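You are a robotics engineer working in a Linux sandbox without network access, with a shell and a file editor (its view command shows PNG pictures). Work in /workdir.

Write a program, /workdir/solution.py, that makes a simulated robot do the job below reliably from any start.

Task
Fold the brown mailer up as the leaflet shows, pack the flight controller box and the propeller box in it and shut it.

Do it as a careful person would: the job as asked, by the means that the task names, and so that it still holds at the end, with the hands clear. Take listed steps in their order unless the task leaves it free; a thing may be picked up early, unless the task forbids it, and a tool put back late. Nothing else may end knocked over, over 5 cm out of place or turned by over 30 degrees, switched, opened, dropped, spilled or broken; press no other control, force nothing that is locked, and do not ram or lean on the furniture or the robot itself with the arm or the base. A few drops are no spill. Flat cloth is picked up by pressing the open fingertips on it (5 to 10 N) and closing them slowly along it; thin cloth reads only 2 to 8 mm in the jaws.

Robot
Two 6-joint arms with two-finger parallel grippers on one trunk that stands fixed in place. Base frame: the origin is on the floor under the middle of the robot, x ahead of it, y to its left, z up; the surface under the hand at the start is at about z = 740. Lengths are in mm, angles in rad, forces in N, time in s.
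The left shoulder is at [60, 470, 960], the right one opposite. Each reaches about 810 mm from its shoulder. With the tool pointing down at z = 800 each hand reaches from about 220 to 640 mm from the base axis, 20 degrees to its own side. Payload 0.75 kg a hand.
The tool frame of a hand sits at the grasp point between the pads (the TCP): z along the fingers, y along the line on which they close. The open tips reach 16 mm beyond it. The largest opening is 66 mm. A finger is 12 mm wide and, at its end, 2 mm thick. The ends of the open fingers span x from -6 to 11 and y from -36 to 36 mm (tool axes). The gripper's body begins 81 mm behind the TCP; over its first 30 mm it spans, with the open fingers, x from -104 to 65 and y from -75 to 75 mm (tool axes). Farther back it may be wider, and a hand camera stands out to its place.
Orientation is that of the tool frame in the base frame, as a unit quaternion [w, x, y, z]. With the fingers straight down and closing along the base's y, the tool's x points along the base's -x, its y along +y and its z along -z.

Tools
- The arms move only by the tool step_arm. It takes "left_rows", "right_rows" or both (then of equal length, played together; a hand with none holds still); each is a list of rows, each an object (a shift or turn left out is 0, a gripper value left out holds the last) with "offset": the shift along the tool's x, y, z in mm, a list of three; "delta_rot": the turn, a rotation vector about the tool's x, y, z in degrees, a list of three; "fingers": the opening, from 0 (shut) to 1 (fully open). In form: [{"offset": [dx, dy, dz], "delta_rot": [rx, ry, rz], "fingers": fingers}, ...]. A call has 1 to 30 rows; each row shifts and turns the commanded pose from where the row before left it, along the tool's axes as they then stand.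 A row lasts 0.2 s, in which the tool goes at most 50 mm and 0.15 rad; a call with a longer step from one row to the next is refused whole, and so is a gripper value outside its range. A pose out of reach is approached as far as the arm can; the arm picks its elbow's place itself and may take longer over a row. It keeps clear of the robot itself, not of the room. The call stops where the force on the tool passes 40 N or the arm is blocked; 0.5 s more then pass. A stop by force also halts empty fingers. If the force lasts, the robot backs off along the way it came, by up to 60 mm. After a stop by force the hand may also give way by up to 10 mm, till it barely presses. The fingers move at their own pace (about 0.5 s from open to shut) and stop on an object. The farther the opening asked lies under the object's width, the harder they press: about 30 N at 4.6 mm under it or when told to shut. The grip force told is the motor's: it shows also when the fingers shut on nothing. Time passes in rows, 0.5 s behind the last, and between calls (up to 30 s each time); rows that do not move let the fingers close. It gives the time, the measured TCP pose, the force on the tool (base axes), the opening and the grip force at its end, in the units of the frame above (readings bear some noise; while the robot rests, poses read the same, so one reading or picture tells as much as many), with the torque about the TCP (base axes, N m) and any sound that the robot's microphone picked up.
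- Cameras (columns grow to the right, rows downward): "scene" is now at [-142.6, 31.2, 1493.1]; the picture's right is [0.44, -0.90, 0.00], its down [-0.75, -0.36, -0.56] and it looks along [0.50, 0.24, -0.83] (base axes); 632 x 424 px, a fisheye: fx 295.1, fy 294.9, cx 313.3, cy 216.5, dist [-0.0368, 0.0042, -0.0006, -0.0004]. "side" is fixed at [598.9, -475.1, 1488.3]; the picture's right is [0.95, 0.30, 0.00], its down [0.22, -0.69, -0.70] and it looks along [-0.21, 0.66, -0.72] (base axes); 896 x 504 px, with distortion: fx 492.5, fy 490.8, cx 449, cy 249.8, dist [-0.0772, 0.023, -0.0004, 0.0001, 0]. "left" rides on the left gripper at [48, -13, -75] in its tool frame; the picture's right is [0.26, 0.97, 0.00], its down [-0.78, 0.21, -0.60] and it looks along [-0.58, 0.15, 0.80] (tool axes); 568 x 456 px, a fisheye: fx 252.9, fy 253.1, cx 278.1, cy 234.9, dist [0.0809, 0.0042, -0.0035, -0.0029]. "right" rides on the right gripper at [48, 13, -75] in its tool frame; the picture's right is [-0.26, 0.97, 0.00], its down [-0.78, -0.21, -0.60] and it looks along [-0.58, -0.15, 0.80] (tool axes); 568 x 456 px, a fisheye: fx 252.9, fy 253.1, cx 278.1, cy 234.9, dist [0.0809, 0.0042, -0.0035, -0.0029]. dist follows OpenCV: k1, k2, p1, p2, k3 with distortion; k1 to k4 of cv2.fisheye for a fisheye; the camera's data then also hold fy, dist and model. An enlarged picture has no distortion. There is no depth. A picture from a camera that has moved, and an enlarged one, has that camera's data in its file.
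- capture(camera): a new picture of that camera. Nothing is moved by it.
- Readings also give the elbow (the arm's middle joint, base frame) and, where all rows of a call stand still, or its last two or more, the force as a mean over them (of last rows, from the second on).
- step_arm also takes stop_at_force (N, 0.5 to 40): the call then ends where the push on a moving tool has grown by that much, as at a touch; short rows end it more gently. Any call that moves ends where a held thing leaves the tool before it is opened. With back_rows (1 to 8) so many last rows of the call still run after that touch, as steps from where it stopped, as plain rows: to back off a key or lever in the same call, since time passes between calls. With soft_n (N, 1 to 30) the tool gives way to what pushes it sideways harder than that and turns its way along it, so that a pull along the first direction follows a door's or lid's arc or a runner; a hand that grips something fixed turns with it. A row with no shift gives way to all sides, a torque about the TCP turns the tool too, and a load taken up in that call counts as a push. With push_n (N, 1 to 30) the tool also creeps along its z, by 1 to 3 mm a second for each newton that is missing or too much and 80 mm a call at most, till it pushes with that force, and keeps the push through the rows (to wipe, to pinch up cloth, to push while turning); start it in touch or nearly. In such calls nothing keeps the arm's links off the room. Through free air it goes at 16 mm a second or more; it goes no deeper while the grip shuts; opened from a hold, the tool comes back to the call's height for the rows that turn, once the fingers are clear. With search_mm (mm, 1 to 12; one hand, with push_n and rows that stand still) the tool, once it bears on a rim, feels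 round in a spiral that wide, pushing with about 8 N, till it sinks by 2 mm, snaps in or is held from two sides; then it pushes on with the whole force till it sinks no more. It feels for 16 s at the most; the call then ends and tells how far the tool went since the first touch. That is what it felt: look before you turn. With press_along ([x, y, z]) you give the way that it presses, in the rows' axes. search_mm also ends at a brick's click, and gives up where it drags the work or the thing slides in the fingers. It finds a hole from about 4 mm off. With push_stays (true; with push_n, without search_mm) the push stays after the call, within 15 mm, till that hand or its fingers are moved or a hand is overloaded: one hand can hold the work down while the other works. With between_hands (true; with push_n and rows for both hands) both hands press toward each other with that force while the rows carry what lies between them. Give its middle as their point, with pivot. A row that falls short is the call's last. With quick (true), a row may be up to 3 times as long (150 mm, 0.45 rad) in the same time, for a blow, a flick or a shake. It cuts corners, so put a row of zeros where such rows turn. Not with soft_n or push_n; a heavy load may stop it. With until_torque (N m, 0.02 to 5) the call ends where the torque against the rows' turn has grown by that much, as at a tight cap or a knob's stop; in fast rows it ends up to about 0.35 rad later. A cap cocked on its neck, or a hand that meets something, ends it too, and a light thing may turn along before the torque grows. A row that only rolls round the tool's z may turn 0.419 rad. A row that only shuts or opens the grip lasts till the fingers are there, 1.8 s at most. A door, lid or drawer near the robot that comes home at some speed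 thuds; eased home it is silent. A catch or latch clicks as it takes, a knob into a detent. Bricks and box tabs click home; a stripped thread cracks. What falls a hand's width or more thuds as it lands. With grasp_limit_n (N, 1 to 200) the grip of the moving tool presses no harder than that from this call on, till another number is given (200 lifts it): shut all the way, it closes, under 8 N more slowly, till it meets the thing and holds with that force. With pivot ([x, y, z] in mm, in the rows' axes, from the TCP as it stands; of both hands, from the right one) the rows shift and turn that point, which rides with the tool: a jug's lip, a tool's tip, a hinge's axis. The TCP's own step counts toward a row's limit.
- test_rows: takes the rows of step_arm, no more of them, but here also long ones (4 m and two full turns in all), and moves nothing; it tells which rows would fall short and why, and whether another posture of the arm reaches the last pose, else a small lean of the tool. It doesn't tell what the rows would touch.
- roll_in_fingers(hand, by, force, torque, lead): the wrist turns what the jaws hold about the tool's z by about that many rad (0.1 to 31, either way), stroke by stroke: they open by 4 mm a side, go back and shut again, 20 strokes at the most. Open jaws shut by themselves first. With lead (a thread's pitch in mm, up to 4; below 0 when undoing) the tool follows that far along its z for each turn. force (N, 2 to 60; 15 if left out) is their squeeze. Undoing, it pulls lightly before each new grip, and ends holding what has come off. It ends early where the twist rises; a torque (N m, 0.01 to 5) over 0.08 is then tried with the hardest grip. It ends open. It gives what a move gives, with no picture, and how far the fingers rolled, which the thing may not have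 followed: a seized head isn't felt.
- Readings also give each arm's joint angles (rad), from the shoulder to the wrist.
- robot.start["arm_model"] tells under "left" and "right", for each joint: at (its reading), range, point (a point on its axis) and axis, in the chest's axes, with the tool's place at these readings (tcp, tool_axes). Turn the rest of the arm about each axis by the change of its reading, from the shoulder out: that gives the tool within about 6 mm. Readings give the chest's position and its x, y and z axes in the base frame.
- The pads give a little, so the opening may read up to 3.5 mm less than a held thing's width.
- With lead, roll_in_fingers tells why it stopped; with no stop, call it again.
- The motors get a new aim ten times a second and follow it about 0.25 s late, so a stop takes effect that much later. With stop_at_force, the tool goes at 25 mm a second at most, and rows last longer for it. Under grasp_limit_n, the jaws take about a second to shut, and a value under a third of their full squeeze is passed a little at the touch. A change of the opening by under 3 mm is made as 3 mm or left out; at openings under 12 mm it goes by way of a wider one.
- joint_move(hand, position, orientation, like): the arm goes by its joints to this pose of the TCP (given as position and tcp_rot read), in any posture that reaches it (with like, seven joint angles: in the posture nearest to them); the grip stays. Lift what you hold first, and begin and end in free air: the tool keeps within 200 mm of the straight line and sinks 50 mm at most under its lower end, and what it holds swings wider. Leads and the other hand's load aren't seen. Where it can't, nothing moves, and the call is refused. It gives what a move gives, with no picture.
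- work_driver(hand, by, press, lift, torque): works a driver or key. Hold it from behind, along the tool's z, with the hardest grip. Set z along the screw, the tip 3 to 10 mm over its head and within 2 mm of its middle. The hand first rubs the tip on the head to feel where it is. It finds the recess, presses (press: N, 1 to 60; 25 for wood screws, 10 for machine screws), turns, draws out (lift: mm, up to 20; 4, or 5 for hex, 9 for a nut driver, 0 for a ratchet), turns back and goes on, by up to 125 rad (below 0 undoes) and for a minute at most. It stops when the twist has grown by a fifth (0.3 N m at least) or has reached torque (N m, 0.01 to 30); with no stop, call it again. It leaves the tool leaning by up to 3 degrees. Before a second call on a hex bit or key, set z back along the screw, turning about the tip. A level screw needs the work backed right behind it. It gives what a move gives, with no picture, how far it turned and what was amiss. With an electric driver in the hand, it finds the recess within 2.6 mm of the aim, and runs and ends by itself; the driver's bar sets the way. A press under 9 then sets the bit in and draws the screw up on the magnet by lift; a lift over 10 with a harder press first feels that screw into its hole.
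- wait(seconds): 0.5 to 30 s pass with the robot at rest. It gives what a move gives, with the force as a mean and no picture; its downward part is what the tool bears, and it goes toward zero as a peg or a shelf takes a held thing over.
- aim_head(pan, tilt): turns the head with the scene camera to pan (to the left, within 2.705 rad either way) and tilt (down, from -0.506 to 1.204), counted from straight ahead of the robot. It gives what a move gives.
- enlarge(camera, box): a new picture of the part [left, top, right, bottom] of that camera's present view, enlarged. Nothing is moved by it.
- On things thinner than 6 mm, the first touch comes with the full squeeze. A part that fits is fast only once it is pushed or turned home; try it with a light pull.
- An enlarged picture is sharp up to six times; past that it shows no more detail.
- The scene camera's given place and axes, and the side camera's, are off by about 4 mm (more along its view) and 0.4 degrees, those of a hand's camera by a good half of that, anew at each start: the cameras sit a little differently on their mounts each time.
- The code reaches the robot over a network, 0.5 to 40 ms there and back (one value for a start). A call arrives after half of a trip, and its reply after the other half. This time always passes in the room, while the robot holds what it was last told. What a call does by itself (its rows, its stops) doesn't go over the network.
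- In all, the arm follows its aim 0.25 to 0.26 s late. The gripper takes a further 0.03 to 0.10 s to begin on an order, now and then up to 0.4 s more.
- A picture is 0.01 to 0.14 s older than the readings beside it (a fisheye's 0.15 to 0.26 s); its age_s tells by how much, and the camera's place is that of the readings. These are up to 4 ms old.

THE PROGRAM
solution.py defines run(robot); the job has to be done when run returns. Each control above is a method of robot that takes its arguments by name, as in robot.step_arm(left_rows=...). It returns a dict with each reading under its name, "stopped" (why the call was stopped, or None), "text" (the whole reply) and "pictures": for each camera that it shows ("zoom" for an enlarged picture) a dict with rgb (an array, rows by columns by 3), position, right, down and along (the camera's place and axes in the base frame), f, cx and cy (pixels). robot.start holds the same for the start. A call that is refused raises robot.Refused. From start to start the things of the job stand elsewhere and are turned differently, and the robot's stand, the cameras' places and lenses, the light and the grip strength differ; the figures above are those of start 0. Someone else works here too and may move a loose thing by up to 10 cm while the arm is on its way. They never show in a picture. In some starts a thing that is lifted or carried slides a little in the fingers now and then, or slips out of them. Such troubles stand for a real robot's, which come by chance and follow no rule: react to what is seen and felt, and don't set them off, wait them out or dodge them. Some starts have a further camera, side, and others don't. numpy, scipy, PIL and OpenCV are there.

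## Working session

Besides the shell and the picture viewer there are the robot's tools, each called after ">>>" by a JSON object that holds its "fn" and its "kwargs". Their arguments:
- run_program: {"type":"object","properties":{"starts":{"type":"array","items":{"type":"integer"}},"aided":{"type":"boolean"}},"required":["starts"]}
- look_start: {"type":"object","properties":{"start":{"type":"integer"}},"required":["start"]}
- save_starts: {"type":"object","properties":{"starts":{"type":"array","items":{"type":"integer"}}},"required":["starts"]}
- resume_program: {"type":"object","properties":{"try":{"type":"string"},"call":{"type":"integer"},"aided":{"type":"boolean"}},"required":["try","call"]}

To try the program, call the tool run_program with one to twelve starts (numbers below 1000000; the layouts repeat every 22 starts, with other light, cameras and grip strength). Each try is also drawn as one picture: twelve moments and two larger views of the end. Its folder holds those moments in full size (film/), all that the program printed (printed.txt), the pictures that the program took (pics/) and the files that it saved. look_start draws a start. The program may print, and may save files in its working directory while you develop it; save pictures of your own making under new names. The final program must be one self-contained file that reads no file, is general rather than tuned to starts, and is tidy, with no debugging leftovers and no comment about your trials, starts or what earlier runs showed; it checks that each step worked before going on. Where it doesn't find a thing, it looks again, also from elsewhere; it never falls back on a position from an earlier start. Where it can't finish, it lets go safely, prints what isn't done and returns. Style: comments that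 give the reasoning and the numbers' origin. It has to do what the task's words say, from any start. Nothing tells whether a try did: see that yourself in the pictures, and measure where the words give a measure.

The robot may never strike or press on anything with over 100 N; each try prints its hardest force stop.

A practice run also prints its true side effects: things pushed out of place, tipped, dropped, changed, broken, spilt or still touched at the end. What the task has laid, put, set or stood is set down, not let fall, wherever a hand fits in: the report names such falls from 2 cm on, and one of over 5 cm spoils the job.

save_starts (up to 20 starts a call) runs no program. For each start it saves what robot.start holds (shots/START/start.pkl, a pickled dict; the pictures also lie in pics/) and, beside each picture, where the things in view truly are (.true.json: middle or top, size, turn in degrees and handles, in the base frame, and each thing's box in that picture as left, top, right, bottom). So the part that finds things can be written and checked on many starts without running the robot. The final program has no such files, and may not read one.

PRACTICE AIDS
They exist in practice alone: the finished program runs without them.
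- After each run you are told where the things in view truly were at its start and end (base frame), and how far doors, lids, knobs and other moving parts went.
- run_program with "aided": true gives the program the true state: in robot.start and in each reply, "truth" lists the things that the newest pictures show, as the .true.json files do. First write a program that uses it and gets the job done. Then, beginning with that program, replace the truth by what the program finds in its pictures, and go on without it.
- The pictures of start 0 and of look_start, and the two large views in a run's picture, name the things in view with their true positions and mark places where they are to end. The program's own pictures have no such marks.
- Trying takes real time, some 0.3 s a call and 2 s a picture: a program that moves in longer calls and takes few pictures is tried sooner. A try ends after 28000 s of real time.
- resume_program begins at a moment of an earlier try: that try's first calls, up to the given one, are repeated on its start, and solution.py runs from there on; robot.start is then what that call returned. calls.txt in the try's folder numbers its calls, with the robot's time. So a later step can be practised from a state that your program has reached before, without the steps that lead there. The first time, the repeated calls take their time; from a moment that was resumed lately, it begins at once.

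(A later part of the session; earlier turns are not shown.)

```bash
cd /workdir; cat src/_head.txt src/a_geom.py src/b_arm.py src/c_card.py
```

```text
"""Folds a flat roll-end mailer, packs two boxes in it and shuts it.

The steps are the leaflet's: back and front wall up, ears in, side walls rolled over until their tabs
click, the boxes in, flap and wings folded, lid tucked. One hand folds while the other holds the card.
A model of the blank is fitted to the pictures after every step, and a step that has not worked is
taken again.
"""
import re
from collections import Counter, namedtuple

import numpy as np
import cv2
from scipy.ndimage import gaussian_filter, map_coordinates
from scipy.spatial.transform import Rotation

# ---------------------------------------------------------------------------------------------
# Small geometry helpers. Lengths are in mm; angles that describe the card or a hand's attitude
# are in degrees, joint angles in rad.
# ---------------------------------------------------------------------------------------------
X, Y, Z = np.eye(3)
TABLE = 740.0


class Trouble(Exception):
    """A step did not work and cannot be put right."""


class Snag(Trouble):
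    """A step did not work this time. The hands draw back, and it is tried again."""


def vec(*numbers):
    return np.array(numbers, float)


def unit(v):
    return v / np.linalg.norm(v)


def cos(degrees):
    return np.cos(np.radians(degrees))


def sin(degrees):
    return np.sin(np.radians(degrees))


def wrap(degrees):
    return (degrees + 180) % 360 - 180


def blend(at, table):
    """Linear interpolation in a table that maps numbers to tuples."""
    return tuple(np.interp(at, list(table), column) for column in zip(*table.values()))


def turn(rotvec):
    """Rotation matrix of a rotation vector in rad (Rodrigues)."""
    x, y, z = rotvec
    a = np.sqrt(x * x + y * y + z * z) + 1e-12
    k = np.array([[0, -z, y], [z, 0, -x], [-y, x, 0]]) / a
    return np.eye(3) + np.sin(a) * k + (1 - np.cos(a)) * k @ k


def about(axis, degrees):
    return turn(axis * np.radians(degrees))


def rotvec_of(matrix):
    return Rotation.from_matrix(matrix).as_rotvec()


def attitude(azimuth, lean, spin):
    """Tool axes for a hand whose body leans by `lean` from the vertical toward `azimuth`.
    Before it leans, its fingers point down and its camera lies toward `spin`."""
    upright = about(Z, spin) @ np.diag([1.0, -1.0, -1.0])
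    return about(vec(-sin(azimuth), cos(azimuth), 0), lean) @ upright


# ---------------------------------------------------------------------------------------------
# The arms. All poses are those of the point midway between the fingertips.
# ---------------------------------------------------------------------------------------------
TIP = 16.0                                  # fingertips beyond the TCP
OPEN = 66.0                                 # largest opening
UPPER_ARM, FOREARM, HAND = vec(60, 0, 300), 300.0, 200.0 + TIP   # from robot.start["arm_model"]
# Joints: waist, shoulder, elbow, forearm roll, wrist pitch, wrist spin. The elbow and the wrist
# pitch are kept bent one way, which makes the inverse kinematics unique.
JOINT_RANGE = np.array([[-3.0, 3.0], [-1.8, 1.205], [0.3, 3.08], [-3.0, 3.0], [0.12, 2.17], [-3.02, 3.02]])
# The joints are springs with friction, and they sag. These figures (N m/rad; mrad; mrad per N m
# of gravity torque) come from comparing commanded with read joint angles.
STIFFNESS = vec(58, 330, 180, 40, 110, 10)
DRAG, DRAG_UNDER_LOAD = vec(4.5, 0.3, 5.4, 2, 1.7, 3.8), vec(0, 1.4, 0.5, 0, 0, 0)
SAG = vec(0, 1.6, 1.7, 0, 5.8, 0)


class Pose:
    """A waypoint: fingertip place, tool axes, opening (None keeps it) and the force to exert."""

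    def __init__(self, place, axes, gap=None, force=(0, 0, 0)):
        self.place, self.axes, self.gap = np.array(place, float), axes, gap
        self.force = np.array(force, float)


class Arm:
    """Kinematics of one arm, its calibration, and what it has last been told."""

    def __init__(self, name, reading):
        self.name, self.side = name, (1 if name == "right" else -1)
        self.shoulder = vec(60, -470 * self.side, 960)
        self.zero = np.zeros(6)             # true joint angles less the read ones
        self.restart(reading)

    def chain(self, q):
        """Fingertip place, tool axes, Jacobian and gravity torques at the joint angles q."""
        waist = turn(Z * self.side * q[0])
        upper = waist @ turn(Y * q[1])
        elbow = self.shoulder + upper @ UPPER_ARM
        fore = upper @ turn(Y * q[2]) @ turn(Z * self.side * q[3])
        wrist = elbow + FOREARM * fore[:, 2]
        axes = fore @ turn(Y * q[4]) @ turn(Z * self.side * q[5])
        tip = wrist + HAND * axes[:, 2]
        spins = np.array([self.side * Z, waist[:, 1], waist[:, 1],
                          self.side * fore[:, 2], fore[:, 1], self.side * axes[:, 2]])
        pivots = np.array([self.shoulder, self.shoulder, elbow, wrist, wrist, wrist])
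        jacobian = np.hstack([np.cross(spins, tip - pivots), spins]).T
        lifts = np.cross(spins, Z)
        torque = np.zeros(6)
        for joints, place, weight in ((2, elbow, 4), (3, wrist, 8), (6, wrist + 100 * axes[:, 2], 9)):
            torque[:joints] += weight * np.sum(lifts * (place - pivots), axis=1)[:joints] / 1000
        return tip, axes, jacobian, torque

    def solve(self, place, axes):
        """Joint angles that give this pose, or None if it is too far off."""
        d = place - HAND * axes[:, 2] - self.shoulder
        upper, crook = np.linalg.norm(UPPER_ARM), np.arctan2(UPPER_ARM[0], UPPER_ARM[2])
        c = (d @ d - upper ** 2 - FOREARM ** 2) / (2 * upper * FOREARM)
        if abs(c) > 1:
            return None
        bend, waist = np.arccos(c), np.arctan2(d[1], d[0])
        shoulder = (np.arctan2(np.hypot(d[0], d[1]), d[2]) - crook
                    - np.arctan2(FOREARM * np.sin(bend), upper + FOREARM * c))
        m = (turn(Z * waist) @ turn(Y * (shoulder + bend + crook))).T @ axes
        return vec(self.side * waist, shoulder, bend + crook, self.side * np.arctan2(m[1, 2], m[0, 2]),
                   np.arccos(np.clip(m[2, 2], -1, 1)), self.side * np.arctan2(m[2, 1], -m[2, 0]))

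    def joints_for(self, place, axes, margin=0.0):
        """Joint readings that put the hand truly at this pose, or None if it is out of reach."""
        q = self.solve(place, axes)
        if q is None:
            return None
        q = q - self.zero
        inside = np.all(q > JOINT_RANGE[:, 0] + margin) and np.all(q < JOINT_RANGE[:, 1] - margin)
        return q if inside else None

    def read_pose(self, reading):
        w, x, y, z = reading[self.name + "_tcp_rot"]
        axes = Rotation.from_quat([x, y, z, w]).as_matrix()
        return np.array(reading[self.name + "_position"]) + TIP * axes[:, 2], axes

    def read_joints(self, reading):
        """The joint angles, refined by the pose reading, which is given with more digits."""
        q = np.delete(reading[self.name + "_joint angles"], 2)
        place, axes = self.read_pose(reading)
        tip, tool, jacobian, _ = self.chain(q)
        miss = np.r_[place - tip, 200 * rotvec_of(axes @ tool.T)]
        jacobian = jacobian * vec(1, 1, 1, 200, 200, 200)[:, None]
        return q + np.linalg.solve(jacobian.T @ jacobian + 400 * np.eye(6), jacobian.T @ miss)

    def true_pose(self, q):
        return self.chain(q + self.zero)[:2]

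    def restart(self, reading):
        """Take the hand's present pose as the one that it was told to go to."""
        self.q, self.play, self.force = self.read_joints(reading), np.zeros(6), np.zeros(3)
        self.command = self.read_pose(reading)

    def aim(self):
        """The pose to command so that the soft joints come to rest at self.q and push with self.force."""
        _, _, jacobian, torque = self.chain(self.q)
        lead = (DRAG + DRAG_UNDER_LOAD * np.abs(torque)) * self.play - SAG * torque
        lead = lead + jacobian[:3].T @ self.force / STIFFNESS
        return self.chain(self.q + lead / 1000)[:2]

    def row_to(self, q, force, gap):
        """The row of step_arm that takes the hand on to the joint angles q."""
        # A joint's friction turns round as soon as it is driven 2 mrad the other way.
        drive = q - self.q + self.chain(q)[2][:3].T @ (force - self.force) / STIFFNESS / 1000
        self.q, self.force, self.play = q, force, np.clip(self.play + drive / 0.002, -1, 1)
        (from_place, from_axes), (place, axes) = self.command, self.aim()
        self.command = place, axes
        shift = place - TIP * axes[:, 2] - from_place + TIP * from_axes[:, 2]
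        row = {"offset": (from_axes.T @ shift).tolist(),
               "delta_rot": np.degrees(rotvec_of(from_axes.T @ axes)).tolist()}
        if gap is not None:
            row["fingers"] = float(np.clip(gap / OPEN, 0, 1))
        return row

    def trim(self, reading):
        """In free air, what the hand is off its aim is an error in our record of the command."""
        place, axes = self.read_pose(reading)
        want_place, want_axes = self.chain(self.q)[:2]
        slip = axes @ want_axes.T
        self.command = place + slip @ (self.command[0] - want_place), slip @ self.command[1]
        self.q = self.read_joints(reading)

    def way_to(self, pose, shares):
        """Joint angles along a straight line to the pose. In a large turn the tool's attitude follows
        the joints, so that none of them is wound past its stop."""
        start, start_axes = self.true_pose(self.q)
        end = self.joints_for(pose.place, pose.axes)
        swing = rotvec_of(pose.axes @ start_axes.T)
        way = []
        for share in shares if end is not None else ():
            between = self.q + share * (end - self.q)
            by_joints = np.abs(end - self.q)[3:].max() > 0.8
            axes = self.true_pose(between)[1] if by_joints else turn(share * swing) @ start_axes
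            q = self.joints_for(start + share * (pose.place - start), axes)
            way.append(q if q is not None else between)
        if not way:
            raise Snag(f"the {self.name} hand cannot reach {np.round(pose.place)}")
        return way


class Hands:
    """Moves both arms along waypoints that are given in the base frame."""

    def __init__(self, robot):
        self.robot, self.reading, self.clicks = robot, robot.start, 0
        self.left, self.right = Arm("left", robot.start), Arm("right", robot.start)

    def other(self, arm):
        return self.left if arm is self.right else self.right

    def where(self, arm):
        """The true pose of the hand, from the last reading."""
        return arm.true_pose(arm.read_joints(self.reading))

    def gap(self, arm):
        return self.reading[arm.name + "_finger_gap"]

    def grip(self, arm):
        return self.reading[arm.name + "_finger_force"]

    def wait(self, seconds):
        self.reading = self.robot.wait(seconds=seconds)

    def move(self, paths, step=32.0, trim=(), again=3, **options):
        """paths maps arms to lists of waypoints, which the arms pass in step with each other; step is
        the travel per row (0.2 s). The arms in trim end in free air."""
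        for arm, path in paths.items():     # nothing is to move unless all of it can be done
            for pose in path:
                arm.way_to(pose, [1])
        rows, heading_for = {arm: [] for arm in paths}, []
        for k in range(max(map(len, paths.values()))):
            goals = {arm: path[min(k, len(path) - 1)] for arm, path in paths.items()}
            count = max(self.rows_needed(arm, goal, step) for arm, goal in goals.items())
            shares = np.arange(1, count + 1) / count
            heading_for += [k] * count
            for arm, goal in goals.items():
                before = arm.force
                for share, q in zip(shares, arm.way_to(goal, shares)):
                    rows[arm].append(arm.row_to(q, before + share * (goal.force - before), goal.gap))
        for first in range(0, len(heading_for), 30):    # a call takes 30 rows
            part = {arm.name + "_rows": rows[arm][first:first + 30] for arm in rows}
            try:
                self.reading = self.robot.step_arm(**part, **options)
            except self.robot.Refused as refusal:
                self.reading = self.reading | {"stopped": str(refusal), "text": ""}
            self.clicks += sum(line.count("click") for line in re.findall(r"heard:.*", self.reading["text"]))
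            why = self.reading["stopped"]
            if why:
                # After a stop, both arms are told to stay where they are, so a holding hand goes slack.
                holding = {arm: [Pose(*arm.true_pose(arm.q), force=arm.force)]
                           for arm in (self.left, self.right) if arm not in paths and arm.force.any()}
                self.left.restart(self.reading)
                self.right.restart(self.reading)
                if "left the tool" not in why or not again:
                    raise Snag(why)
                # Card that merely passes between the fingers is taken for a thing that was let slip.
                if holding:
                    self.move(holding)
                k = heading_for[min(first + int(re.search(r"row (\d+)", why)[1]), len(heading_for)) - 1]
                rest = {arm: path[min(k, len(path) - 1):] for arm, path in paths.items()}
                return self.move(rest, step, trim, again - 1, **options)
        for arm in trim:
            arm.trim(self.reading)

    @staticmethod
    def rows_needed(arm, goal, step):
        """Rows of at most `step` mm, 0.11 rad and 5 N leave room for the lead within a row's limits.
        No joint turns more than 0.2 rad in a row, so that the robot keeps the posture that we reckon with."""
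        way = [arm.q] + arm.way_to(goal, np.arange(1, 9) / 8)
        poses = [arm.chain(q)[:2] for q in way]
        need = max(np.linalg.norm(goal.force - arm.force) / 5, 8 * np.abs(np.diff(way, axis=0)).max() / 0.2)
        for (p0, r0), (p1, r1) in zip(poses, poses[1:]):
            need = max(need, 8 * np.linalg.norm(p1 - p0) / step, 8 * np.linalg.norm(rotvec_of(r1 @ r0.T)) / 0.11)
        return max(1, int(np.ceil(need - 0.05)))


# ---------------------------------------------------------------------------------------------
# The mailer. Its frame has the origin on the table under the middle of the base, x to the right,
# y toward the lid and z up. The outlines were measured in enlarged pictures of the flat blank.
# ---------------------------------------------------------------------------------------------
CARD = 2.8                                  # thickness; the creases lie in its middle
WALL_Y, EAR_X, SIDE_X, WING_X = 56.5, 90.0, 93.3, 82.3     # creases on the flat blank
LID_Y, FLAP_Y, TOP_X, INNER_X = 119.4, 229.0, 156.4, 163.1
EAR_END, INNER_END, WING_END, FLAP_END = 142.5, 224.0, 136.0, 286.0
HEIGHT = LID_Y - WALL_Y


class Panel:
    """A flat piece of the blank: the panel that it hangs on, its crease and its outline."""

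    def __init__(self, parent, crease_at, outward, outline):
        self.parent, self.pivot = parent, vec(*crease_at, CARD / 2)
        self.axis = np.cross(vec(*outward, 0), Z)       # a positive turn folds it up and inward
        self.outline = np.array(outline, float)


def blank():
    def mirrored(half):
        return half + [(-x, y) for x, y in reversed(half)]

    panels = {
        "base": Panel(None, (0, 0), (0, 0), mirrored([(SIDE_X, -WALL_Y), (SIDE_X, WALL_Y)])),
        "front": Panel("base", (0, -WALL_Y), (0, -1), mirrored(
            [(3, -109.9), (7, -112.4), (10, -LID_Y), (EAR_X, -LID_Y), (EAR_X, -WALL_Y)])),
        "back": Panel("base", (0, WALL_Y), (0, 1), mirrored([(EAR_X, WALL_Y), (EAR_X, LID_Y)])),
        "lid": Panel("back", (0, LID_Y), (0, 1), mirrored([(WING_X, LID_Y), (WING_X, FLAP_Y)])),
        "flap": Panel("lid", (0, FLAP_Y), (0, 1), mirrored(
            [(77.5, FLAP_Y), (77.5, 262), (75.7, 271), (70.5, 279), (62.7, 284), (53.5, FLAP_END)])),
    }
    ear = [(EAR_X, 59.8), (138.5, 59.8), (EAR_END, 64), (EAR_END, 101.7), (117, 115.8), (EAR_X, 117.5)]
    inner = [(INNER_X, 54), (INNER_END, 51.2), (INNER_END, 40), (227.3, 38), (227.3, 20), (INNER_END, 18.5)]
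    wing = [(WING_X, 122.5), (92, 124), (102, 129.5), (115, 141), (127, 155), (WING_END, 168.5),
            (WING_END, 203.5), (WING_X, 222.5)]
    for side, s in (("left", -1), ("right", 1)):
        def add(name, parent, x, outline):
            panels[f"{side} {name}"] = Panel(parent, (s * x, 0), (s, 0), [(s * u, v) for u, v in outline])

        add("front ear", "front", EAR_X, [(x, -y) for x, y in ear])
        add("back ear", "back", EAR_X, ear)
        add("outer", "base", SIDE_X, [(SIDE_X, -58), (TOP_X, -58), (TOP_X, 58), (SIDE_X, 58)])
        add("top", side + " outer", TOP_X, [(TOP_X, -54.2), (INNER_X, -54.2), (INNER_X, 54.2), (TOP_X, 54.2)])
        add("inner", side + " top", INNER_X, inner + [(x, -y) for x, y in reversed(inner)])
        add("wing", "lid", WING_X, wing)
    return panels


PANELS = blank()
CREASES = [name for name in PANELS if name != "base"]


def carried_by(name):
    return [name] + [far for child in CREASES if PANELS[child].parent == name for far in carried_by(child)]


CARRIED = {name: carried_by(name) for name in CREASES}      # the panels that turn with each crease


class Mailer:
    """Where the mailer lies and how far each crease is folded."""

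    def __init__(self, x, y, heading, angles=None):
        self.origin, self.heading = vec(x, y, TABLE), heading   # heading: where its x axis points
        self.angles = dict.fromkeys(CREASES, 0.0) | (angles or {})

    @property
    def axes(self):
        return about(Z, self.heading)

    def local(self, place):
        return self.axes.T @ (place - self.origin)

    def pose(self, place, axes, gap=None, force=(0, 0, 0)):
        """A waypoint that is given in the mailer's frame."""
        frame = self.axes
        return Pose(self.origin + frame @ place, frame @ axes, gap, frame @ np.array(force, float))

    def panel_frames(self):
        """For each panel the rotation and shift that take it from the flat blank to the base frame."""
        frames = {"base": (self.axes, self.origin)}
        for name in CREASES:
            panel = PANELS[name]
            rotation, shift = frames[panel.parent]
            fold = about(panel.axis, self.angles[name])
            frames[name] = rotation @ fold, shift + rotation @ (panel.pivot - fold @ panel.pivot)
        return frames

    def corners(self):
        """Each panel's outline in the base frame."""
        return {name: np.c_[PANELS[name].outline, np.full(len(PANELS[name].outline), CARD / 2)] @ rotation.T + shift
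                for name, (rotation, shift) in self.panel_frames().items()}
```

```bash
cd /workdir; cat src/e_work.py src/z_run.py
```

```text
# ---------------------------------------------------------------------------------------------
# Working on the mailer. Places are given in its frame and written for the right hand; the left
# hand mirrors them. A stance is (azimuth, lean, spin) as in attitude().
# ---------------------------------------------------------------------------------------------
# Both hands reach all of the blank here, and it stays on the table and clear of the battery packs.
HOME = Mailer(372, 84, -90)
AWAY = (400, -50, 240), (-30, 10, -90)      # where a hand waits, out of the head camera's view
LOOKOUT = (200, -20, 200), (0, 25, -90)      # from here a hand's camera sees all of the mailer
BESIDE = (235, 0, 120)                      # here a hand can turn any way without touching the standing lid
# Poses from which the hand cameras see the blank with all joints of the wrist turned differently.
SURVEY = (((150, 0, 120), (-30, 5, 0)), ((110, -10, 65), (-20, 35, 85)), ((130, 60, 90), (10, 30, 40)),
          ((120, 20, 75), (-70, 25, -90)), ((110, 40, 70), (15, 48, -100)), ((110, 90, 80), (-35, 25, -150)))
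ON_SIDE_PANEL, ASTRIDE_WALL = (0, 20, -90), (-86, 22, -85)      # stances that clear the standing walls and lid
# Places on the blank, well inside a panel, where a fingertip can press.
PRESS_SPOTS = np.array([(side * x, y, 0.0) for side in (-1, 1) for x, y in (
    (125, -25), (125, 0), (125, 25), (192, 0), (60, 0), (0, -85), (60, -88), (0, 88), (60, 88), (0, 170), (50, 170))])


class Worker:
    def __init__(self, hands, eyes):
        self.hands, self.eyes = hands, eyes
        self.left, self.right = self.arms = hands.left, hands.right
        self.short = 0.0                    # how far short of HOME the flat blank has to stay
        self.locked = []                    # the arms on whose side the wall has clicked home

    @property
    def mailer(self):
        return self.eyes.mailer

    def at(self, arm, place, stance, gap=0.0, force=(0, 0, 0), finger=0, frame=None):
        """A waypoint. With finger = +1 or -1, place is that of the fingertip on that side of the tool's
        y axis, not of the middle between the two."""
        mirror = vec(arm.side, 1, 1)
        axes = attitude(*stance) if isinstance(stance, tuple) else stance
        place = np.array(place, float) - finger * axes[:, 1] * gap / 2
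        axes = mirror[:, None] * axes * vec(1, arm.side, 1)
        return (frame or self.mailer).pose(place * mirror, axes, gap, np.array(force, float) * mirror)

    def tip(self, arm, finger=0):
        """Where the hand, or one fingertip, truly is, in the terms of at()."""
        place, axes = self.hands.where(arm)
        mirror = vec(arm.side, 1, 1)
        return self.mailer.local(place + finger * arm.side * axes[:, 1] * self.hands.gap(arm) / 2) * mirror

    def go(self, arm, path, step=32.0, free=False):
        return self.hands.move({arm: path}, step, trim=[arm] if free else [])

    def stance_now(self, arm):
        """The tool axes that the hand was last told, in the terms of at()."""
        return vec(arm.side, 1, 1)[:, None] * (self.mailer.axes.T @ arm.true_pose(arm.q)[1]) * vec(1, arm.side, 1)

    def leave(self, arm, *places):
        """Draw the hand back by way of these places to its own side, without turning it."""
        axes, gap = self.stance_now(arm), self.hands.gap(arm)
        self.go(arm, [self.at(arm, place, axes, gap) for place in (*places, BESIDE)], 24, free=True)

    def come(self, arm, stance, gap, *places):
        """Turn the hand while it is beside the mailer, then bring it in by way of these places."""
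        self.go(arm, [self.at(arm, place, stance, gap) for place in (BESIDE, *places)], 28, free=True)

    def go_away(self, *arms):
        self.hands.move({arm: [self.at(arm, *AWAY, OPEN, frame=HOME)] for arm in arms}, trim=arms)

    def draw_back(self):
        """After a snag the hands let go of the card, back out along their fingers and go aside."""
        for arm in sorted(self.arms, key=lambda arm: -arm.force[2]) if self.mailer else ():     # a holding hand goes last
            (place, axes), gap = self.hands.where(arm), min(OPEN, self.hands.gap(arm) + 8)
            if self.tip(arm)[0] > 300:
                continue
            way = [Pose(place - back * axes[:, 2] + 0.2 * back * Z, axes, gap) for back in (0, 10, 40, 70, 95)]
            for _ in range(3):
                try:
                    self.go(arm, [pose for pose in way if arm.joints_for(pose.place, axes) is not None] or way, 10)
                    self.go(arm, [Pose(*self.hands.where(arm))], free=True)
                    self.go(arm, [self.at(arm, (*BESIDE[:2], max(BESIDE[2], self.tip(arm)[2])), AWAY[1], gap)], 20, free=True)
                    break
                except Snag:
                    way = way[2:] or way
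        self.go_away(*self.arms)

    def look(self, expected=None):
        """Look at the mailer with the head camera, and if need be again with the hands away or from a hand."""
        for elsewhere in (None, None, self.right, self.left):
            try:
                if elsewhere:
                    self.go(elsewhere, [self.at(elsewhere, *LOOKOUT, OPEN, frame=HOME)], free=True)
                    self.hands.wait(0.6)
                self.eyes.look(expected, elsewhere and self.eyes.hand_view(elsewhere))
                return
            except Snag:
                self.go_away(*self.arms)
        raise Trouble("the mailer is no longer seen")

    def attempt(self, what, step, expected):
        """Take a step and look at the creases that it works on."""
        trace("--", what)
        self.align()
        try:
            expected = step() or expected
        except Snag as snag:
            print(f"{what}: {snag}")
            trace("SNAG", snag)
            check("snag")
            self.draw_back()
        self.look(expected)

    def persist(self, what, step, expected, done, tries=3):
        """Take a step again until it is seen to be done."""
        for _ in range(tries):
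            if not done(self.mailer.angles):
                self.attempt(what, step, expected)
        if not done(self.mailer.angles):
            raise Trouble(f"{what} did not work in {tries} tries")

    def survey(self):
        """Find the blank and calibrate both arms on it."""
        for _ in range(3):
            self.go_away(*self.arms)
            if not self.eyes.find_blank():
                continue
            views = [self.eyes.head_view(self.mailer.origin + self.mailer.axes @ vec(0, 70, 0), 250)]
            for place, stance in SURVEY:
                self.hands.move({arm: [self.at(arm, place, stance, OPEN, frame=HOME)] for arm in self.arms},
                                trim=self.arms)
                self.hands.wait(0.6)        # the arm settles, and a picture is up to 0.26 s old
                views += [self.eyes.hand_view(arm) for arm in self.arms]
            if self.eyes.calibrate(views):
                return
        raise Trouble("the flat mailer was not found")

    def align(self):
        """Bring the mailer to HOME. The blank slides to within a few mm; the tray is dragged less exactly."""
        near, square = (18, 8) if self.locked else (9, 3)
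        for _ in range(9):
            start, angles = self.mailer, self.mailer.angles
            flat = angles["back"] < 20
            shift, swing = HOME.origin - flat * self.short * X - start.origin, wrap(HOME.heading - start.heading)
            trace("align", shift, swing)
            if np.linalg.norm(shift) < near and abs(swing) < square:
                return
            if angles["flap"] > 20 or not self.locked and max(angles["left outer"], angles["right outer"]) > 10:
                return                      # there is nothing to take it by
            part = shift * 90 / max(90, np.linalg.norm(shift)), np.clip(swing, -30, 30)
            try:
                if self.locked:
                    self.drag(self.locked[0], *part)
                else:
                    self.slide(*part)
            except Snag as snag:
                print(f"moving the mailer: {snag}")
                trace("SNAG", snag)
                self.draw_back()
            self.go_away(*self.arms)
            self.look()
            stuck = (start.origin + shift - self.mailer.origin)[0] > 6
            if flat and stuck and np.linalg.norm(shift) < 40 and abs(swing) < 10:   # the flap has met the leaflet's stand
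                self.short = min(30, HOME.origin[0] - self.mailer.origin[0])
        if np.linalg.norm(shift) > 30 or abs(swing) > 10:
            raise Trouble("the mailer does not slide into reach")

    def slide(self, shift, swing):
        """Rubber grips card better than card grips the table, so the blank follows two fingertips that press
        on it far apart. Once a wall stands they press on the side panels."""
        start, left, right = self.mailer, self.left, self.right
        flat = start.angles["back"] < 20

        def carried(spot, share):
            return start.origin + share * shift + spot @ about(Z, start.heading + share * swing).T

        def footing(arm):
            """A spot to press on, and the tool's axes, that are within easy reach all the way."""
            wish = vec(385, 105 - 140 * arm.side, TABLE)
            nearest = sorted(PRESS_SPOTS, key=lambda spot: np.linalg.norm(carried(spot, 0.5) - wish))
            for spot in nearest[:3] if flat else [145 * arm.side * X]:
                for lean in (28, 18, 8) if flat else (20, 35, 48):
                    axes = attitude(-120 * arm.side, lean, 180) if flat else self.at(arm, Z, (0, lean, -90)).axes
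                    if all(arm.joints_for(carried(spot, share) + height * Z, axes, 0.1) is not None
                           for share in (0, 0.5, 1) for height in (0, 80)):
                        return spot, axes
            raise Snag(f"the {arm.name} hand finds nothing to press on")

        footings = {arm: footing(arm) for arm in self.arms}

        def poses(share, height, lead=dict.fromkeys(self.arms, 0), rows=1):
            return {arm: [Pose(carried(spot, share) + height * Z + lead[arm], axes, 0)] * rows
                    for arm, (spot, axes) in footings.items()}

        def behind(share):
            return {arm: (path[0].place - self.hands.where(arm)[0]) * (X + Y) for arm, path in poses(share, 0).items()}

        if not flat:
            self.hands.move({arm: [self.at(arm, BESIDE, ON_SIDE_PANEL)] for arm in self.arms}, trim=self.arms)
        self.hands.move(poses(0, 60))
        self.hands.move(poses(0, 10), 16, trim=self.arms)
        self.hands.move(poses(0, 10, rows=7), push_n=6)
        landed, lead = behind(0), dict.fromkeys(self.arms, 0)
        self.hands.move(poses(0.5, 10), 4, push_n=6)
        # The soft arms trail by up to 25 mm. They are led on until they have made that up, but for what
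        # would only stretch the card, and are eased before they lift.
        for _ in range(4):
            self.hands.move(poses(1, 10, lead, rows=2), 4, push_n=6)
            lag = {arm: now - landed[arm] for arm, now in behind(1).items()}
            across = unit(carried(footings[left][0], 1) - carried(footings[right][0], 1))
            lag = {arm: lag[arm] + arm.side * across * (across @ (lag[left] - lag[right])) / 2 for arm in lag}
            trace("lag", lag[left], lag[right])
            lead = {arm: np.clip(lead[arm] + lag[arm], -35, 35) for arm in lag}
            if max(map(np.linalg.norm, lag.values())) < 2.5 or any(
                    arm.joints_for(path[0].place, path[0].axes, 0.03) is None for arm, path in poses(1, 10, lead).items()):
                break
        self.hands.move(poses(1, 10), 8, push_n=6)
        self.hands.move(poses(1, 80), 12, trim=self.arms)
        self.eyes.mailer = Mailer(*(start.origin + shift)[:2], start.heading + swing, start.angles)

    def drag(self, arm, shift, swing):
        """Take the mailer by a locked side wall and draw it over the table."""
        start, grip = self.mailer, (EAR_X, -10, 42)
        self.come(arm, ASTRIDE_WALL, 40, (150, -10, 100), (EAR_X, -10, 90))
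        self.go(arm, [self.at(arm, grip, ASTRIDE_WALL, 40)], 10)
        self.hands.move({arm: [self.at(arm, grip, ASTRIDE_WALL)] * 6}, grasp_limit_n=30)
        self.eyes.mailer = Mailer(*(start.origin + shift)[:2], start.heading + swing, start.angles)
        self.go(arm, [self.at(arm, grip, ASTRIDE_WALL)], 5)
        self.go(arm, [self.at(arm, grip, ASTRIDE_WALL, 40)] * 4)
        self.leave(arm, (EAR_X, -10, 90), (150, -10, 100))

    def hold(self, arm, x, y, stance, gap=0, newtons=18, level=CARD):
        """Press the card down with the fingertips, which hover 10 mm over the spot."""
        self.go(arm, [self.at(arm, (x, y, level + 1), stance, gap, (0, 0, -8))], 5)
        touch = self.tip(arm)
        trace("hold", touch)
        if abs(touch[2] - level - 1) > 5:
            raise Snag("the holding hand did not come down on the card")
        self.go(arm, [self.at(arm, touch, stance, gap, -newtons * Z)])


def run(robot):
    hands = Hands(robot)
    worker = Closer(hands, Eyes(hands))
    steps = {
        "find the mailer": worker.survey,
        "slide it into reach": worker.make_room,
        "raise the back and the front wall": worker.raise_walls,
        "fold the ears in": worker.fold_ears,
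        "lock the side walls": worker.roll_sides,
        "pack the two boxes": worker.pack_both,
        "fold the flap and the wings": worker.fold_lid_parts,
        "shut the lid": worker.shut,
    }
    for done, step in enumerate(steps.values()):
        try:
            step()
        except Trouble as trouble:
            print(f"Stopped, because {trouble}. Not done: {'; '.join(list(steps)[done:])}.")
            break
    else:
        print("The mailer is folded, packed and shut.")
    try:
        worker.draw_back()
    except Snag as snag:
        print(f"The hands are not all the way back: {snag}")
```

```bash
cd /workdir; cat src/f_fold.py
```

```text
PRYING = (0, 11, -90)                       # the lean keeps the inner finger off the card
CREASE_MOMENT = 0.95                        # N mm per mm of length that a crease takes while it is folded
SPATULA = (0, 60, -90)                      # low enough for the lower finger to slip under a pried panel

# The left hand folds the front and the back wall, in stances that go by the wall's angle. The right one holds
# the blank: its stance, its opening, its way in and the spot where it presses. One fingertip keeps the blank
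# from turning only if it stands roughly in line with the push.
Wall = namedtuple("Wall", "name end stances holding span way_in spot")
# The lid goes on from the back wall, so there the hand turns along and keeps it between its fingers.
BACK = Wall("back", 1, {0: SPATULA, 25: (3, 71, -68), 60: (9, 77, -28), 100: (33, 63, 28), 130: (55, 49, 50), 165: (60, 47, 51)},
            (-72, 39, 42), 0, [(170, -20, 80), (50, -15, 45)], (20, -20))
FRONT = Wall("front", -1, {0: SPATULA, 30: (-12, 64, -125), 60: (-22, 58, -158), 125: (-25, 56, -160), 160: (-26, 51, -161)},
             (-86, 20, 94), 56, [(170, 5, 100), (45, 5, 90)], (38, 34))


class Folder(Worker):
    """The folding steps. A crease springs back by four tenths of the angle that it was bent to, so
    walls and ears are folded nearly flat for a few seconds and then stand square by themselves."""

    def __init__(self, hands, eyes):
        super().__init__(hands, eyes)
        self.pried = Counter()

    def pry(self, arm, crease, reach, degrees):
        """Raise a flat panel, which ends `reach` mm beyond its crease. No finger gets under
        it, so the outer fingertip stands on the table, pushes against the panel's edge and takes it along by
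        friction. Too light a foot climbs the edge, too heavy a one sticks to the table: attempts differ."""
        down, push = ((3, 7), (5, 9), (2, 6), (7, 11))[self.pried[arm, reach] % 4]
        self.pried[arm, reach] += 1

        def pose(radius, angle, force, lift=0.0):
            return self.at(arm, crease + radius * (X * cos(angle) + Z * sin(angle)) + lift * Z, PRYING, 50, force, -1)

        self.go(arm, [pose(reach + 8, 0, 0 * Z, 40), pose(reach + 8, 0, 0 * Z, 11)], 16, free=True)
        self.go(arm, [pose(reach + 8, 0, -4 * Z)], 4)
        crease = vec(crease[0], crease[1], self.tip(arm, -1)[2])
        self.go(arm, [pose(reach + 8, 0, -down * Z - 2 * X), pose(reach, 0, -down * Z - push * X)], 3)
        trace("edge", crease[2], self.tip(arm, -1) - reach * X - crease)
        radius = self.tip(arm, -1)[0] - crease[0]
        self.go(arm, [pose(radius, a, Z - np.interp(degrees - a, (-6, 12), (0, 5)) * (X * cos(a) + Z * sin(a)))
                      for a in (0, 3, *np.linspace(8, degrees, 8))], 7)
        self.go(arm, [pose(reach + 22, a, 0 * Z) for a in (degrees - 5, 25)], 16, free=True)

    def behind(self, wall, angle, x, radius, load=0):
        """The left hand's lower finger behind the wall. Past 134 degrees the ears' roots bear on the base."""
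        along, inward = vec(0, wall.end * cos(angle), sin(angle)), vec(0, -wall.end * sin(angle), cos(angle))
        place = vec(x, wall.end * WALL_Y, 0) + radius * along + np.interp(angle, (0, 45), (2, -2)) * inward
        gap = OPEN if wall is BACK else np.interp(angle, (100, 130), (OPEN, 30))
        force = CREASE_MOMENT * 180 / radius * inward - np.interp(angle, (125, 158), (0, 13)) * Z
        return self.at(self.left, place, blend(angle, wall.stances), gap, load * force, finger=-1)

    def swing(self, wall, start, stop, x, radius, loads):
        count = int(abs(stop - start) / 9) + 2
        self.go(self.left, [self.behind(wall, angle, x, radius, load) for angle, load
                            in zip(np.linspace(start, stop, count), np.linspace(*loads, count))], 12)

    def hold_blank(self, wall, spot):
        """The right hand comes in, or steps over from where it holds, and presses on this spot."""
        arm = self.right
        if arm.force.any():
            self.go(arm, [self.at(arm, (*place, 16), wall.holding, wall.span) for place in (self.tip(arm)[:2], spot)], 16, free=True)
        else:
            self.come(arm, wall.holding, wall.span, *wall.way_in, (*spot, 13))
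        self.hold(arm, *spot, wall.holding, wall.span)

    def leave_blank(self, wall):
        self.leave(self.left)
        self.leave(self.right, (*self.tip(self.right)[:2], 13), *wall.way_in[::-1])

    def pry_handle(self, handle, crease, reach):
        """A finger would wedge under the wall itself. So a small panel on it is pried up as a handle."""
        self.come(self.left, PRYING, 50)
        for _ in range(5):
            if self.mailer.angles[handle] <= 10:
                self.pry(self.left, crease, reach, 50)
                self.go(self.left, [self.at(self.left, (180, crease[1], 40), PRYING, 50, finger=-1)], 20, free=True)
                self.eyes.look({handle: 15})
        if self.mailer.angles[handle] <= 10:
            raise Snag(f"the {handle} does not come off the table")

    def slip_under(self, *places):
        poses = [self.at(self.left, place, SPATULA, OPEN, finger=-1) for place in places]
        self.go(self.left, poses[:1], 20, free=True)
        self.go(self.left, poses[1:], 8)

    def lift_back_wall(self):
        """Lift the lid by its wing until it is upright, after which the back wall stays ajar."""
        self.hold_blank(BACK, (70, 145))
        self.pry_handle("left wing", vec(WING_X, 176, 0), WING_END - WING_X)
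        self.hold_blank(BACK, vec(*BACK.spot) + (0, 6 + self.short))
        self.slip_under((160, 180, 14), (145, 180, 5), (108, 180, 5), (92, 180, 7), (74, 180, 13))
        check("in")
        self.swing(BACK, 8, 96, 74, 123, (1, 1))
        check("96")
        self.swing(BACK, 85, 40, 78, 123, (0.5, 0))
        self.go(self.left, [self.behind(BACK, 36, 175, 123)], 16, free=True)
        self.leave_blank(BACK)

    def lift_front_wall(self):
        """Lift the front wall by its ear and get the finger behind it. Returns the finger's angle there."""
        self.hold_blank(FRONT, (38, 2))
        self.pry_handle("left front ear", vec(EAR_X, -76, 0), EAR_END - EAR_X)
        self.slip_under((160, -100, 14), (150, -100, 5), (125, -104, 5), (100, -107, 6), (76, -108, 7))
        self.swing(FRONT, 10, 80, 79, 53, (1, 1))
        check("75")
        self.swing(FRONT, 70, 20, 82, 53, (0.5, 0))
        # The pried ear would dig into the card beside the base like a pawl, so it is bent back flat.
        self.go(self.left, [self.behind(FRONT, *spot) for spot in ((15, 170, 53), (80, 170, 42), (80, 130, 42))], 16, free=True)
        self.go(self.left, [self.behind(FRONT, angle, 130, 38, -0.4) for angle in (60, 45, 30, 15, 6, 6)], 8)
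        self.go(self.left, [self.behind(FRONT, *spot) for spot in ((35, 140, 40), (35, 170, 45), (8, 170, 53))], 16, free=True)
        self.go(self.left, [self.behind(FRONT, 8, 110, 53), self.behind(FRONT, 12, 66, 53)], 10, free=True)
        self.hold_blank(FRONT, FRONT.spot)
        return 12

    def fold_wall(self, wall, radius):
        """Fold the wall over, with the finger this far from its crease, and hold it while the crease settles."""
        ajar = min(self.mailer.angles[wall.name] - 12, 58)
        if ajar < 10:
            ajar = self.lift_front_wall()
        else:
            self.hold_blank(wall, wall.spot)
            self.come(self.left, blend(ajar, wall.stances), OPEN)
            self.go(self.left, [self.behind(wall, ajar, x, radius) for x in (185, 66)], 16, free=True)
        check("behind")
        self.swing(wall, ajar + 8, 110, 66, radius, (0.6, 1))
        check("110")
        self.swing(wall, 115, 158, 66, radius, (1, 1))
        self.hands.wait(20 if wall is BACK else 10)
        check("158")
        self.swing(wall, 150, 75, 66, radius, (0.7, 0))
        self.go(self.left, [self.behind(wall, 70, 190, radius)])
        self.leave_blank(wall)

    def raise_walls(self):
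        self.persist("lifting the back wall", self.lift_back_wall, {"back": 42, "lid": 2, "left wing": 20},
                     lambda angles: angles["back"] > 22)
        D.stage("lift")
        # The lid's weight pulls the back wall outward. Under 85 degrees its ears would keep the side walls from locking.
        for radius in (57, 59, 61):
            if 22 < self.mailer.angles["back"] < 86:
                self.attempt("raising the back wall", lambda: self.fold_wall(BACK, radius), {"back": 88, "lid": -20, "left wing": 20})
        if self.mailer.angles["back"] < 75:
            raise Trouble("the back wall does not stay up")
        D.stage("back")
        self.persist("raising the front wall", lambda: self.fold_wall(FRONT, 53),
                     {"front": 88, "left front ear": -12, "right front ear": -20}, lambda angles: angles["front"] > 78)

    def fold_ear(self, arm, wall):
        """Shut fingers come in low from the side and take the ear round until it nearly meets its wall."""
        end = 1 if wall == "back" else -1
        stances = {"back": {20: (8, 56, -22), 95: (-3, 51, -19), 170: (-20, 55, -33)},
                   "front": {-45: (3, 56, -35), 20: (-8, 56, -35), 95: (0, 51, -25), 170: (21, 55, -19)}}[wall]
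        height = 22                         # low down, where the wall gives least
        root = vec(EAR_X, end * (WALL_Y + height / np.tan(np.radians(max(60, self.mailer.angles[wall])))), height)

        def pose(angle, radius=42, load=0, lift=0):
            along, inward = vec(cos(angle), -end * sin(angle), 0), vec(-sin(angle), -end * cos(angle), 0)
            place = root + radius * along + np.interp(angle, (90, 150), (-4, 0)) * inward + lift * Z
            return self.at(arm, place, blend(angle, stances), 0, load * CREASE_MOMENT * 58 / radius * inward)

        start = -60 if wall == "back" else -45      # folding the wall over has bent its ears back by up to 45 and 25 degrees
        self.go(arm, [pose(10, 72, lift=20), pose(-25, 72, lift=14), pose(start, 66, lift=8), pose(start, lift=6)], 20, free=True)
        self.go(arm, [pose(angle, load=1) for angle in np.linspace(start + 15, 170, 21)], 10)
        self.hands.wait(1)
        self.go(arm, [pose(angle) for angle in (150, 130, 110, 90, 70)] + [pose(40, 60), pose(25, 72, lift=20)], 14)

    def fold_ears_on(self, arm):
        holder, beside = self.hands.other(arm), ON_SIDE_PANEL
        self.come(holder, beside, 0, (180, 0, 35), (140, 0, 13))
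        self.hold(holder, 140, 0, beside, newtons=20)
        self.come(arm, (8, 56, -22), 0, (190, 50, 50))
        for wall in ("back", "front"):
            if self.mailer.angles[f"{arm.name} {wall} ear"] < 78:
                self.fold_ear(arm, wall)
        self.leave(arm)
        if arm is self.left:
            self.stand_walls(arm)
        self.leave(holder, (143, 0, 15), (180, 0, 35))

    def fold_ears(self):
        for arm in (self.right, self.left):
            ears = {f"{arm.name} {wall} ear": 92 for wall in ("back", "front")}
            wanted = dict.fromkeys(ears, 78) | ({"back": 82, "front": 82} if arm is self.left else {})
            self.persist(f"folding the {arm.name} ears in", lambda: self.fold_ears_on(arm),
                         {"front": 86, "back": 86} | ears, lambda angles: all(angles[c] >= wanted[c] for c in wanted))

    def stand_walls(self, arm):
        """A worked crease stays anywhere within 17 degrees, and folding the ears has pushed the walls to
        the outer end of that range. There the ears would stand in the way of the side walls' tops."""
        stance, lid = (18, 56, -20), self.mailer.angles["lid"]

        def behind_lid(back, x=76):
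            place = vec(x, WALL_Y + 3, 0) + HEIGHT * vec(0, cos(back), sin(back)) + 50 * vec(0, cos(back + lid), sin(back + lid))
            return self.at(arm, place, stance)

        self.come(arm, stance, 0)
        self.go(arm, [behind_lid(58, 170), behind_lid(58)], 20, free=True)
        self.go(arm, [behind_lid(back) for back in (70, 82, 92, 92)], 10)
        check("stand")
        self.go(arm, [behind_lid(78), behind_lid(70, 170)], 10)
        self.leave(arm)
        self.come(arm, PRYING, 0, (110, -92, 90))
        self.go(arm, [self.at(arm, (60, y, z), PRYING) for y, z in ((-92, 80), (-92, 48), (-59, 48), (-59, 48), (-72, 48), (-75, 90))], 10)
        self.leave(arm, (150, -60, 110))

    def roll_side(self, arm):
        """Raise the outer wall, roll the inner one over the ears and pinch the two together."""
        holder, holding = self.hands.other(arm), (0, 8, 55)
        stances = {65: (8, 50, -90), 110: (8, 45, -90), 150: (3, 35, -90), 180: (-25, 21, -90), 210: (-66, 21, -89),
                   240: (-82, 22, -88), 270: ASTRIDE_WALL}
        clicks = self.hands.clicks
        self.come(holder, holding, 0, (170, -15, 100), (40, -15, 90), (40, -10, 13))
        self.hold(holder, 40, -10, holding, newtons=17)

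        def pose(angle, finger, radius=42, load=1):
            """A fingertip behind the inner wall, which has turned by this angle in all."""
            outer, stance = np.clip(angle - 35, 0, 90), blend(angle, stances)
            place = vec(SIDE_X, 0, CARD / 2)
            for length, toward in ((HEIGHT, outer), (INNER_X - TOP_X, (outer + angle) / 2), (radius, angle), (2, angle - 90)):
                place += length * vec(cos(toward), 0, sin(toward))
            force = load * (1.2 if outer < 90 else CREASE_MOMENT * 108 / radius) * vec(-sin(angle), 0, cos(angle))
            behind_wall = (place[0] - SIDE_X - np.interp(angle, (170, 200), (16, 3))) / attitude(*stance)[0, 1]
            return self.at(arm, place, stance, OPEN if angle < 130 else min(OPEN, behind_wall), force, finger)

        self.come(arm, PRYING, 50)
        if self.mailer.angles[arm.name + " outer"] < 18:
            for _ in range(5):
                self.pry(arm, vec((TOP_X + INNER_X) / 2, 0, 0), INNER_END - (TOP_X + INNER_X) / 2, 62)
                self.go(arm, [self.at(arm, (265, 0, 45), PRYING, 50, finger=-1)], 20, free=True)
                self.eyes.look({arm.name + " inner": 15})
                if self.mailer.angles[arm.name + " inner"] + self.mailer.angles[arm.name + " top"] > 8:
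                    break
            # The outer finger slips under the pried wall and lifts the whole side. It comes down only
            # just beyond the wall's edge, since other things lie close by.
            self.go(arm, [pose(22, -1, 84, 0), pose(14, -1, 76, 0)], 20, free=True)
            self.go(arm, [pose(8, -1, 70, 0), pose(8, -1, 52, 0)] + [pose(angle, -1) for angle in range(16, 127, 10)], 9)
            check("126")
            self.go(arm, [pose(angle, -1, 42, 0) for angle in (105, 85, 65, 48)] + [pose(40, -1, 95, 0)], 16)
        # Now the inner finger rolls it, while the outer one keeps the outer wall from springing back.
        self.go(arm, [self.at(arm, (x, 0, z), stances[65], OPEN, finger=1) for x, z in ((235, 130), (235, 80), (200, 78))], 20, free=True)
        radii = {70: (36,), 130: (24,), 190: (22,), 232: (51,), 265: (35,)}
        self.go(arm, [pose(angle, 1, *blend(angle, radii)) for angle in range(70, 191, 10)], 9)
        check("190")
        self.go(arm, [pose(angle, 1, *blend(angle, radii)) for angle in range(197, 233, 7)], 5)
        check("232")
        self.go(arm, [pose(angle, 1, *blend(angle, radii)) for angle in range(235, 266, 5)], 3)
        check("265")

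        def pinch(height, gap, push=0):
            return self.at(arm, (EAR_X, 0, height), stances[270], gap, -push * Z)

        for push in (14, 18, 22):
            self.hands.move({arm: [pinch(33, 0)] * 5}, grasp_limit_n=30)
            self.hands.move({arm: [pinch(33, 0), pinch(28, 0, push - 2), pinch(16, 0, push)]}, 3, grasp_limit_n=push / 2 + 2)
            check("down")
            self.hands.move({arm: [pinch(20, 0), pinch(20, 24), pinch(20, 24)]}, grasp_limit_n=30)
            if self.hands.clicks >= clicks + 2:
                break
            self.go(arm, [pinch(33, 18)], 8)
        self.leave(arm, (EAR_X, -10, 90), (150, -20, 110))
        self.leave(holder, (40, -10, 15), (40, -15, 90), (170, -15, 100))
        if self.hands.clicks == clicks:
            raise Snag("the tabs did not click")
        self.locked.append(arm)
        self.eyes.fix({f"{arm.name} {part}": angle for part, angle in
                       (("top", 81), ("inner", 99), ("front ear", 90), ("back ear", 90))})
        return {arm.name + " outer": 90}

    def roll_sides(self):
        for arm in self.arms:
            outer, top, inner = (f"{arm.name} {part}" for part in ("outer", "top", "inner"))
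            self.persist(f"locking the {arm.name} side wall", lambda: self.roll_side(arm),
                         {outer: 45, inner: 50, top: 40}, lambda angles: arm in self.locked and angles[outer] > 80, tries=4)
            self.eyes.fix({outer: 90, "front": 89.5, "back": 89.5})
            D.stage("roll_" + arm.name)
```

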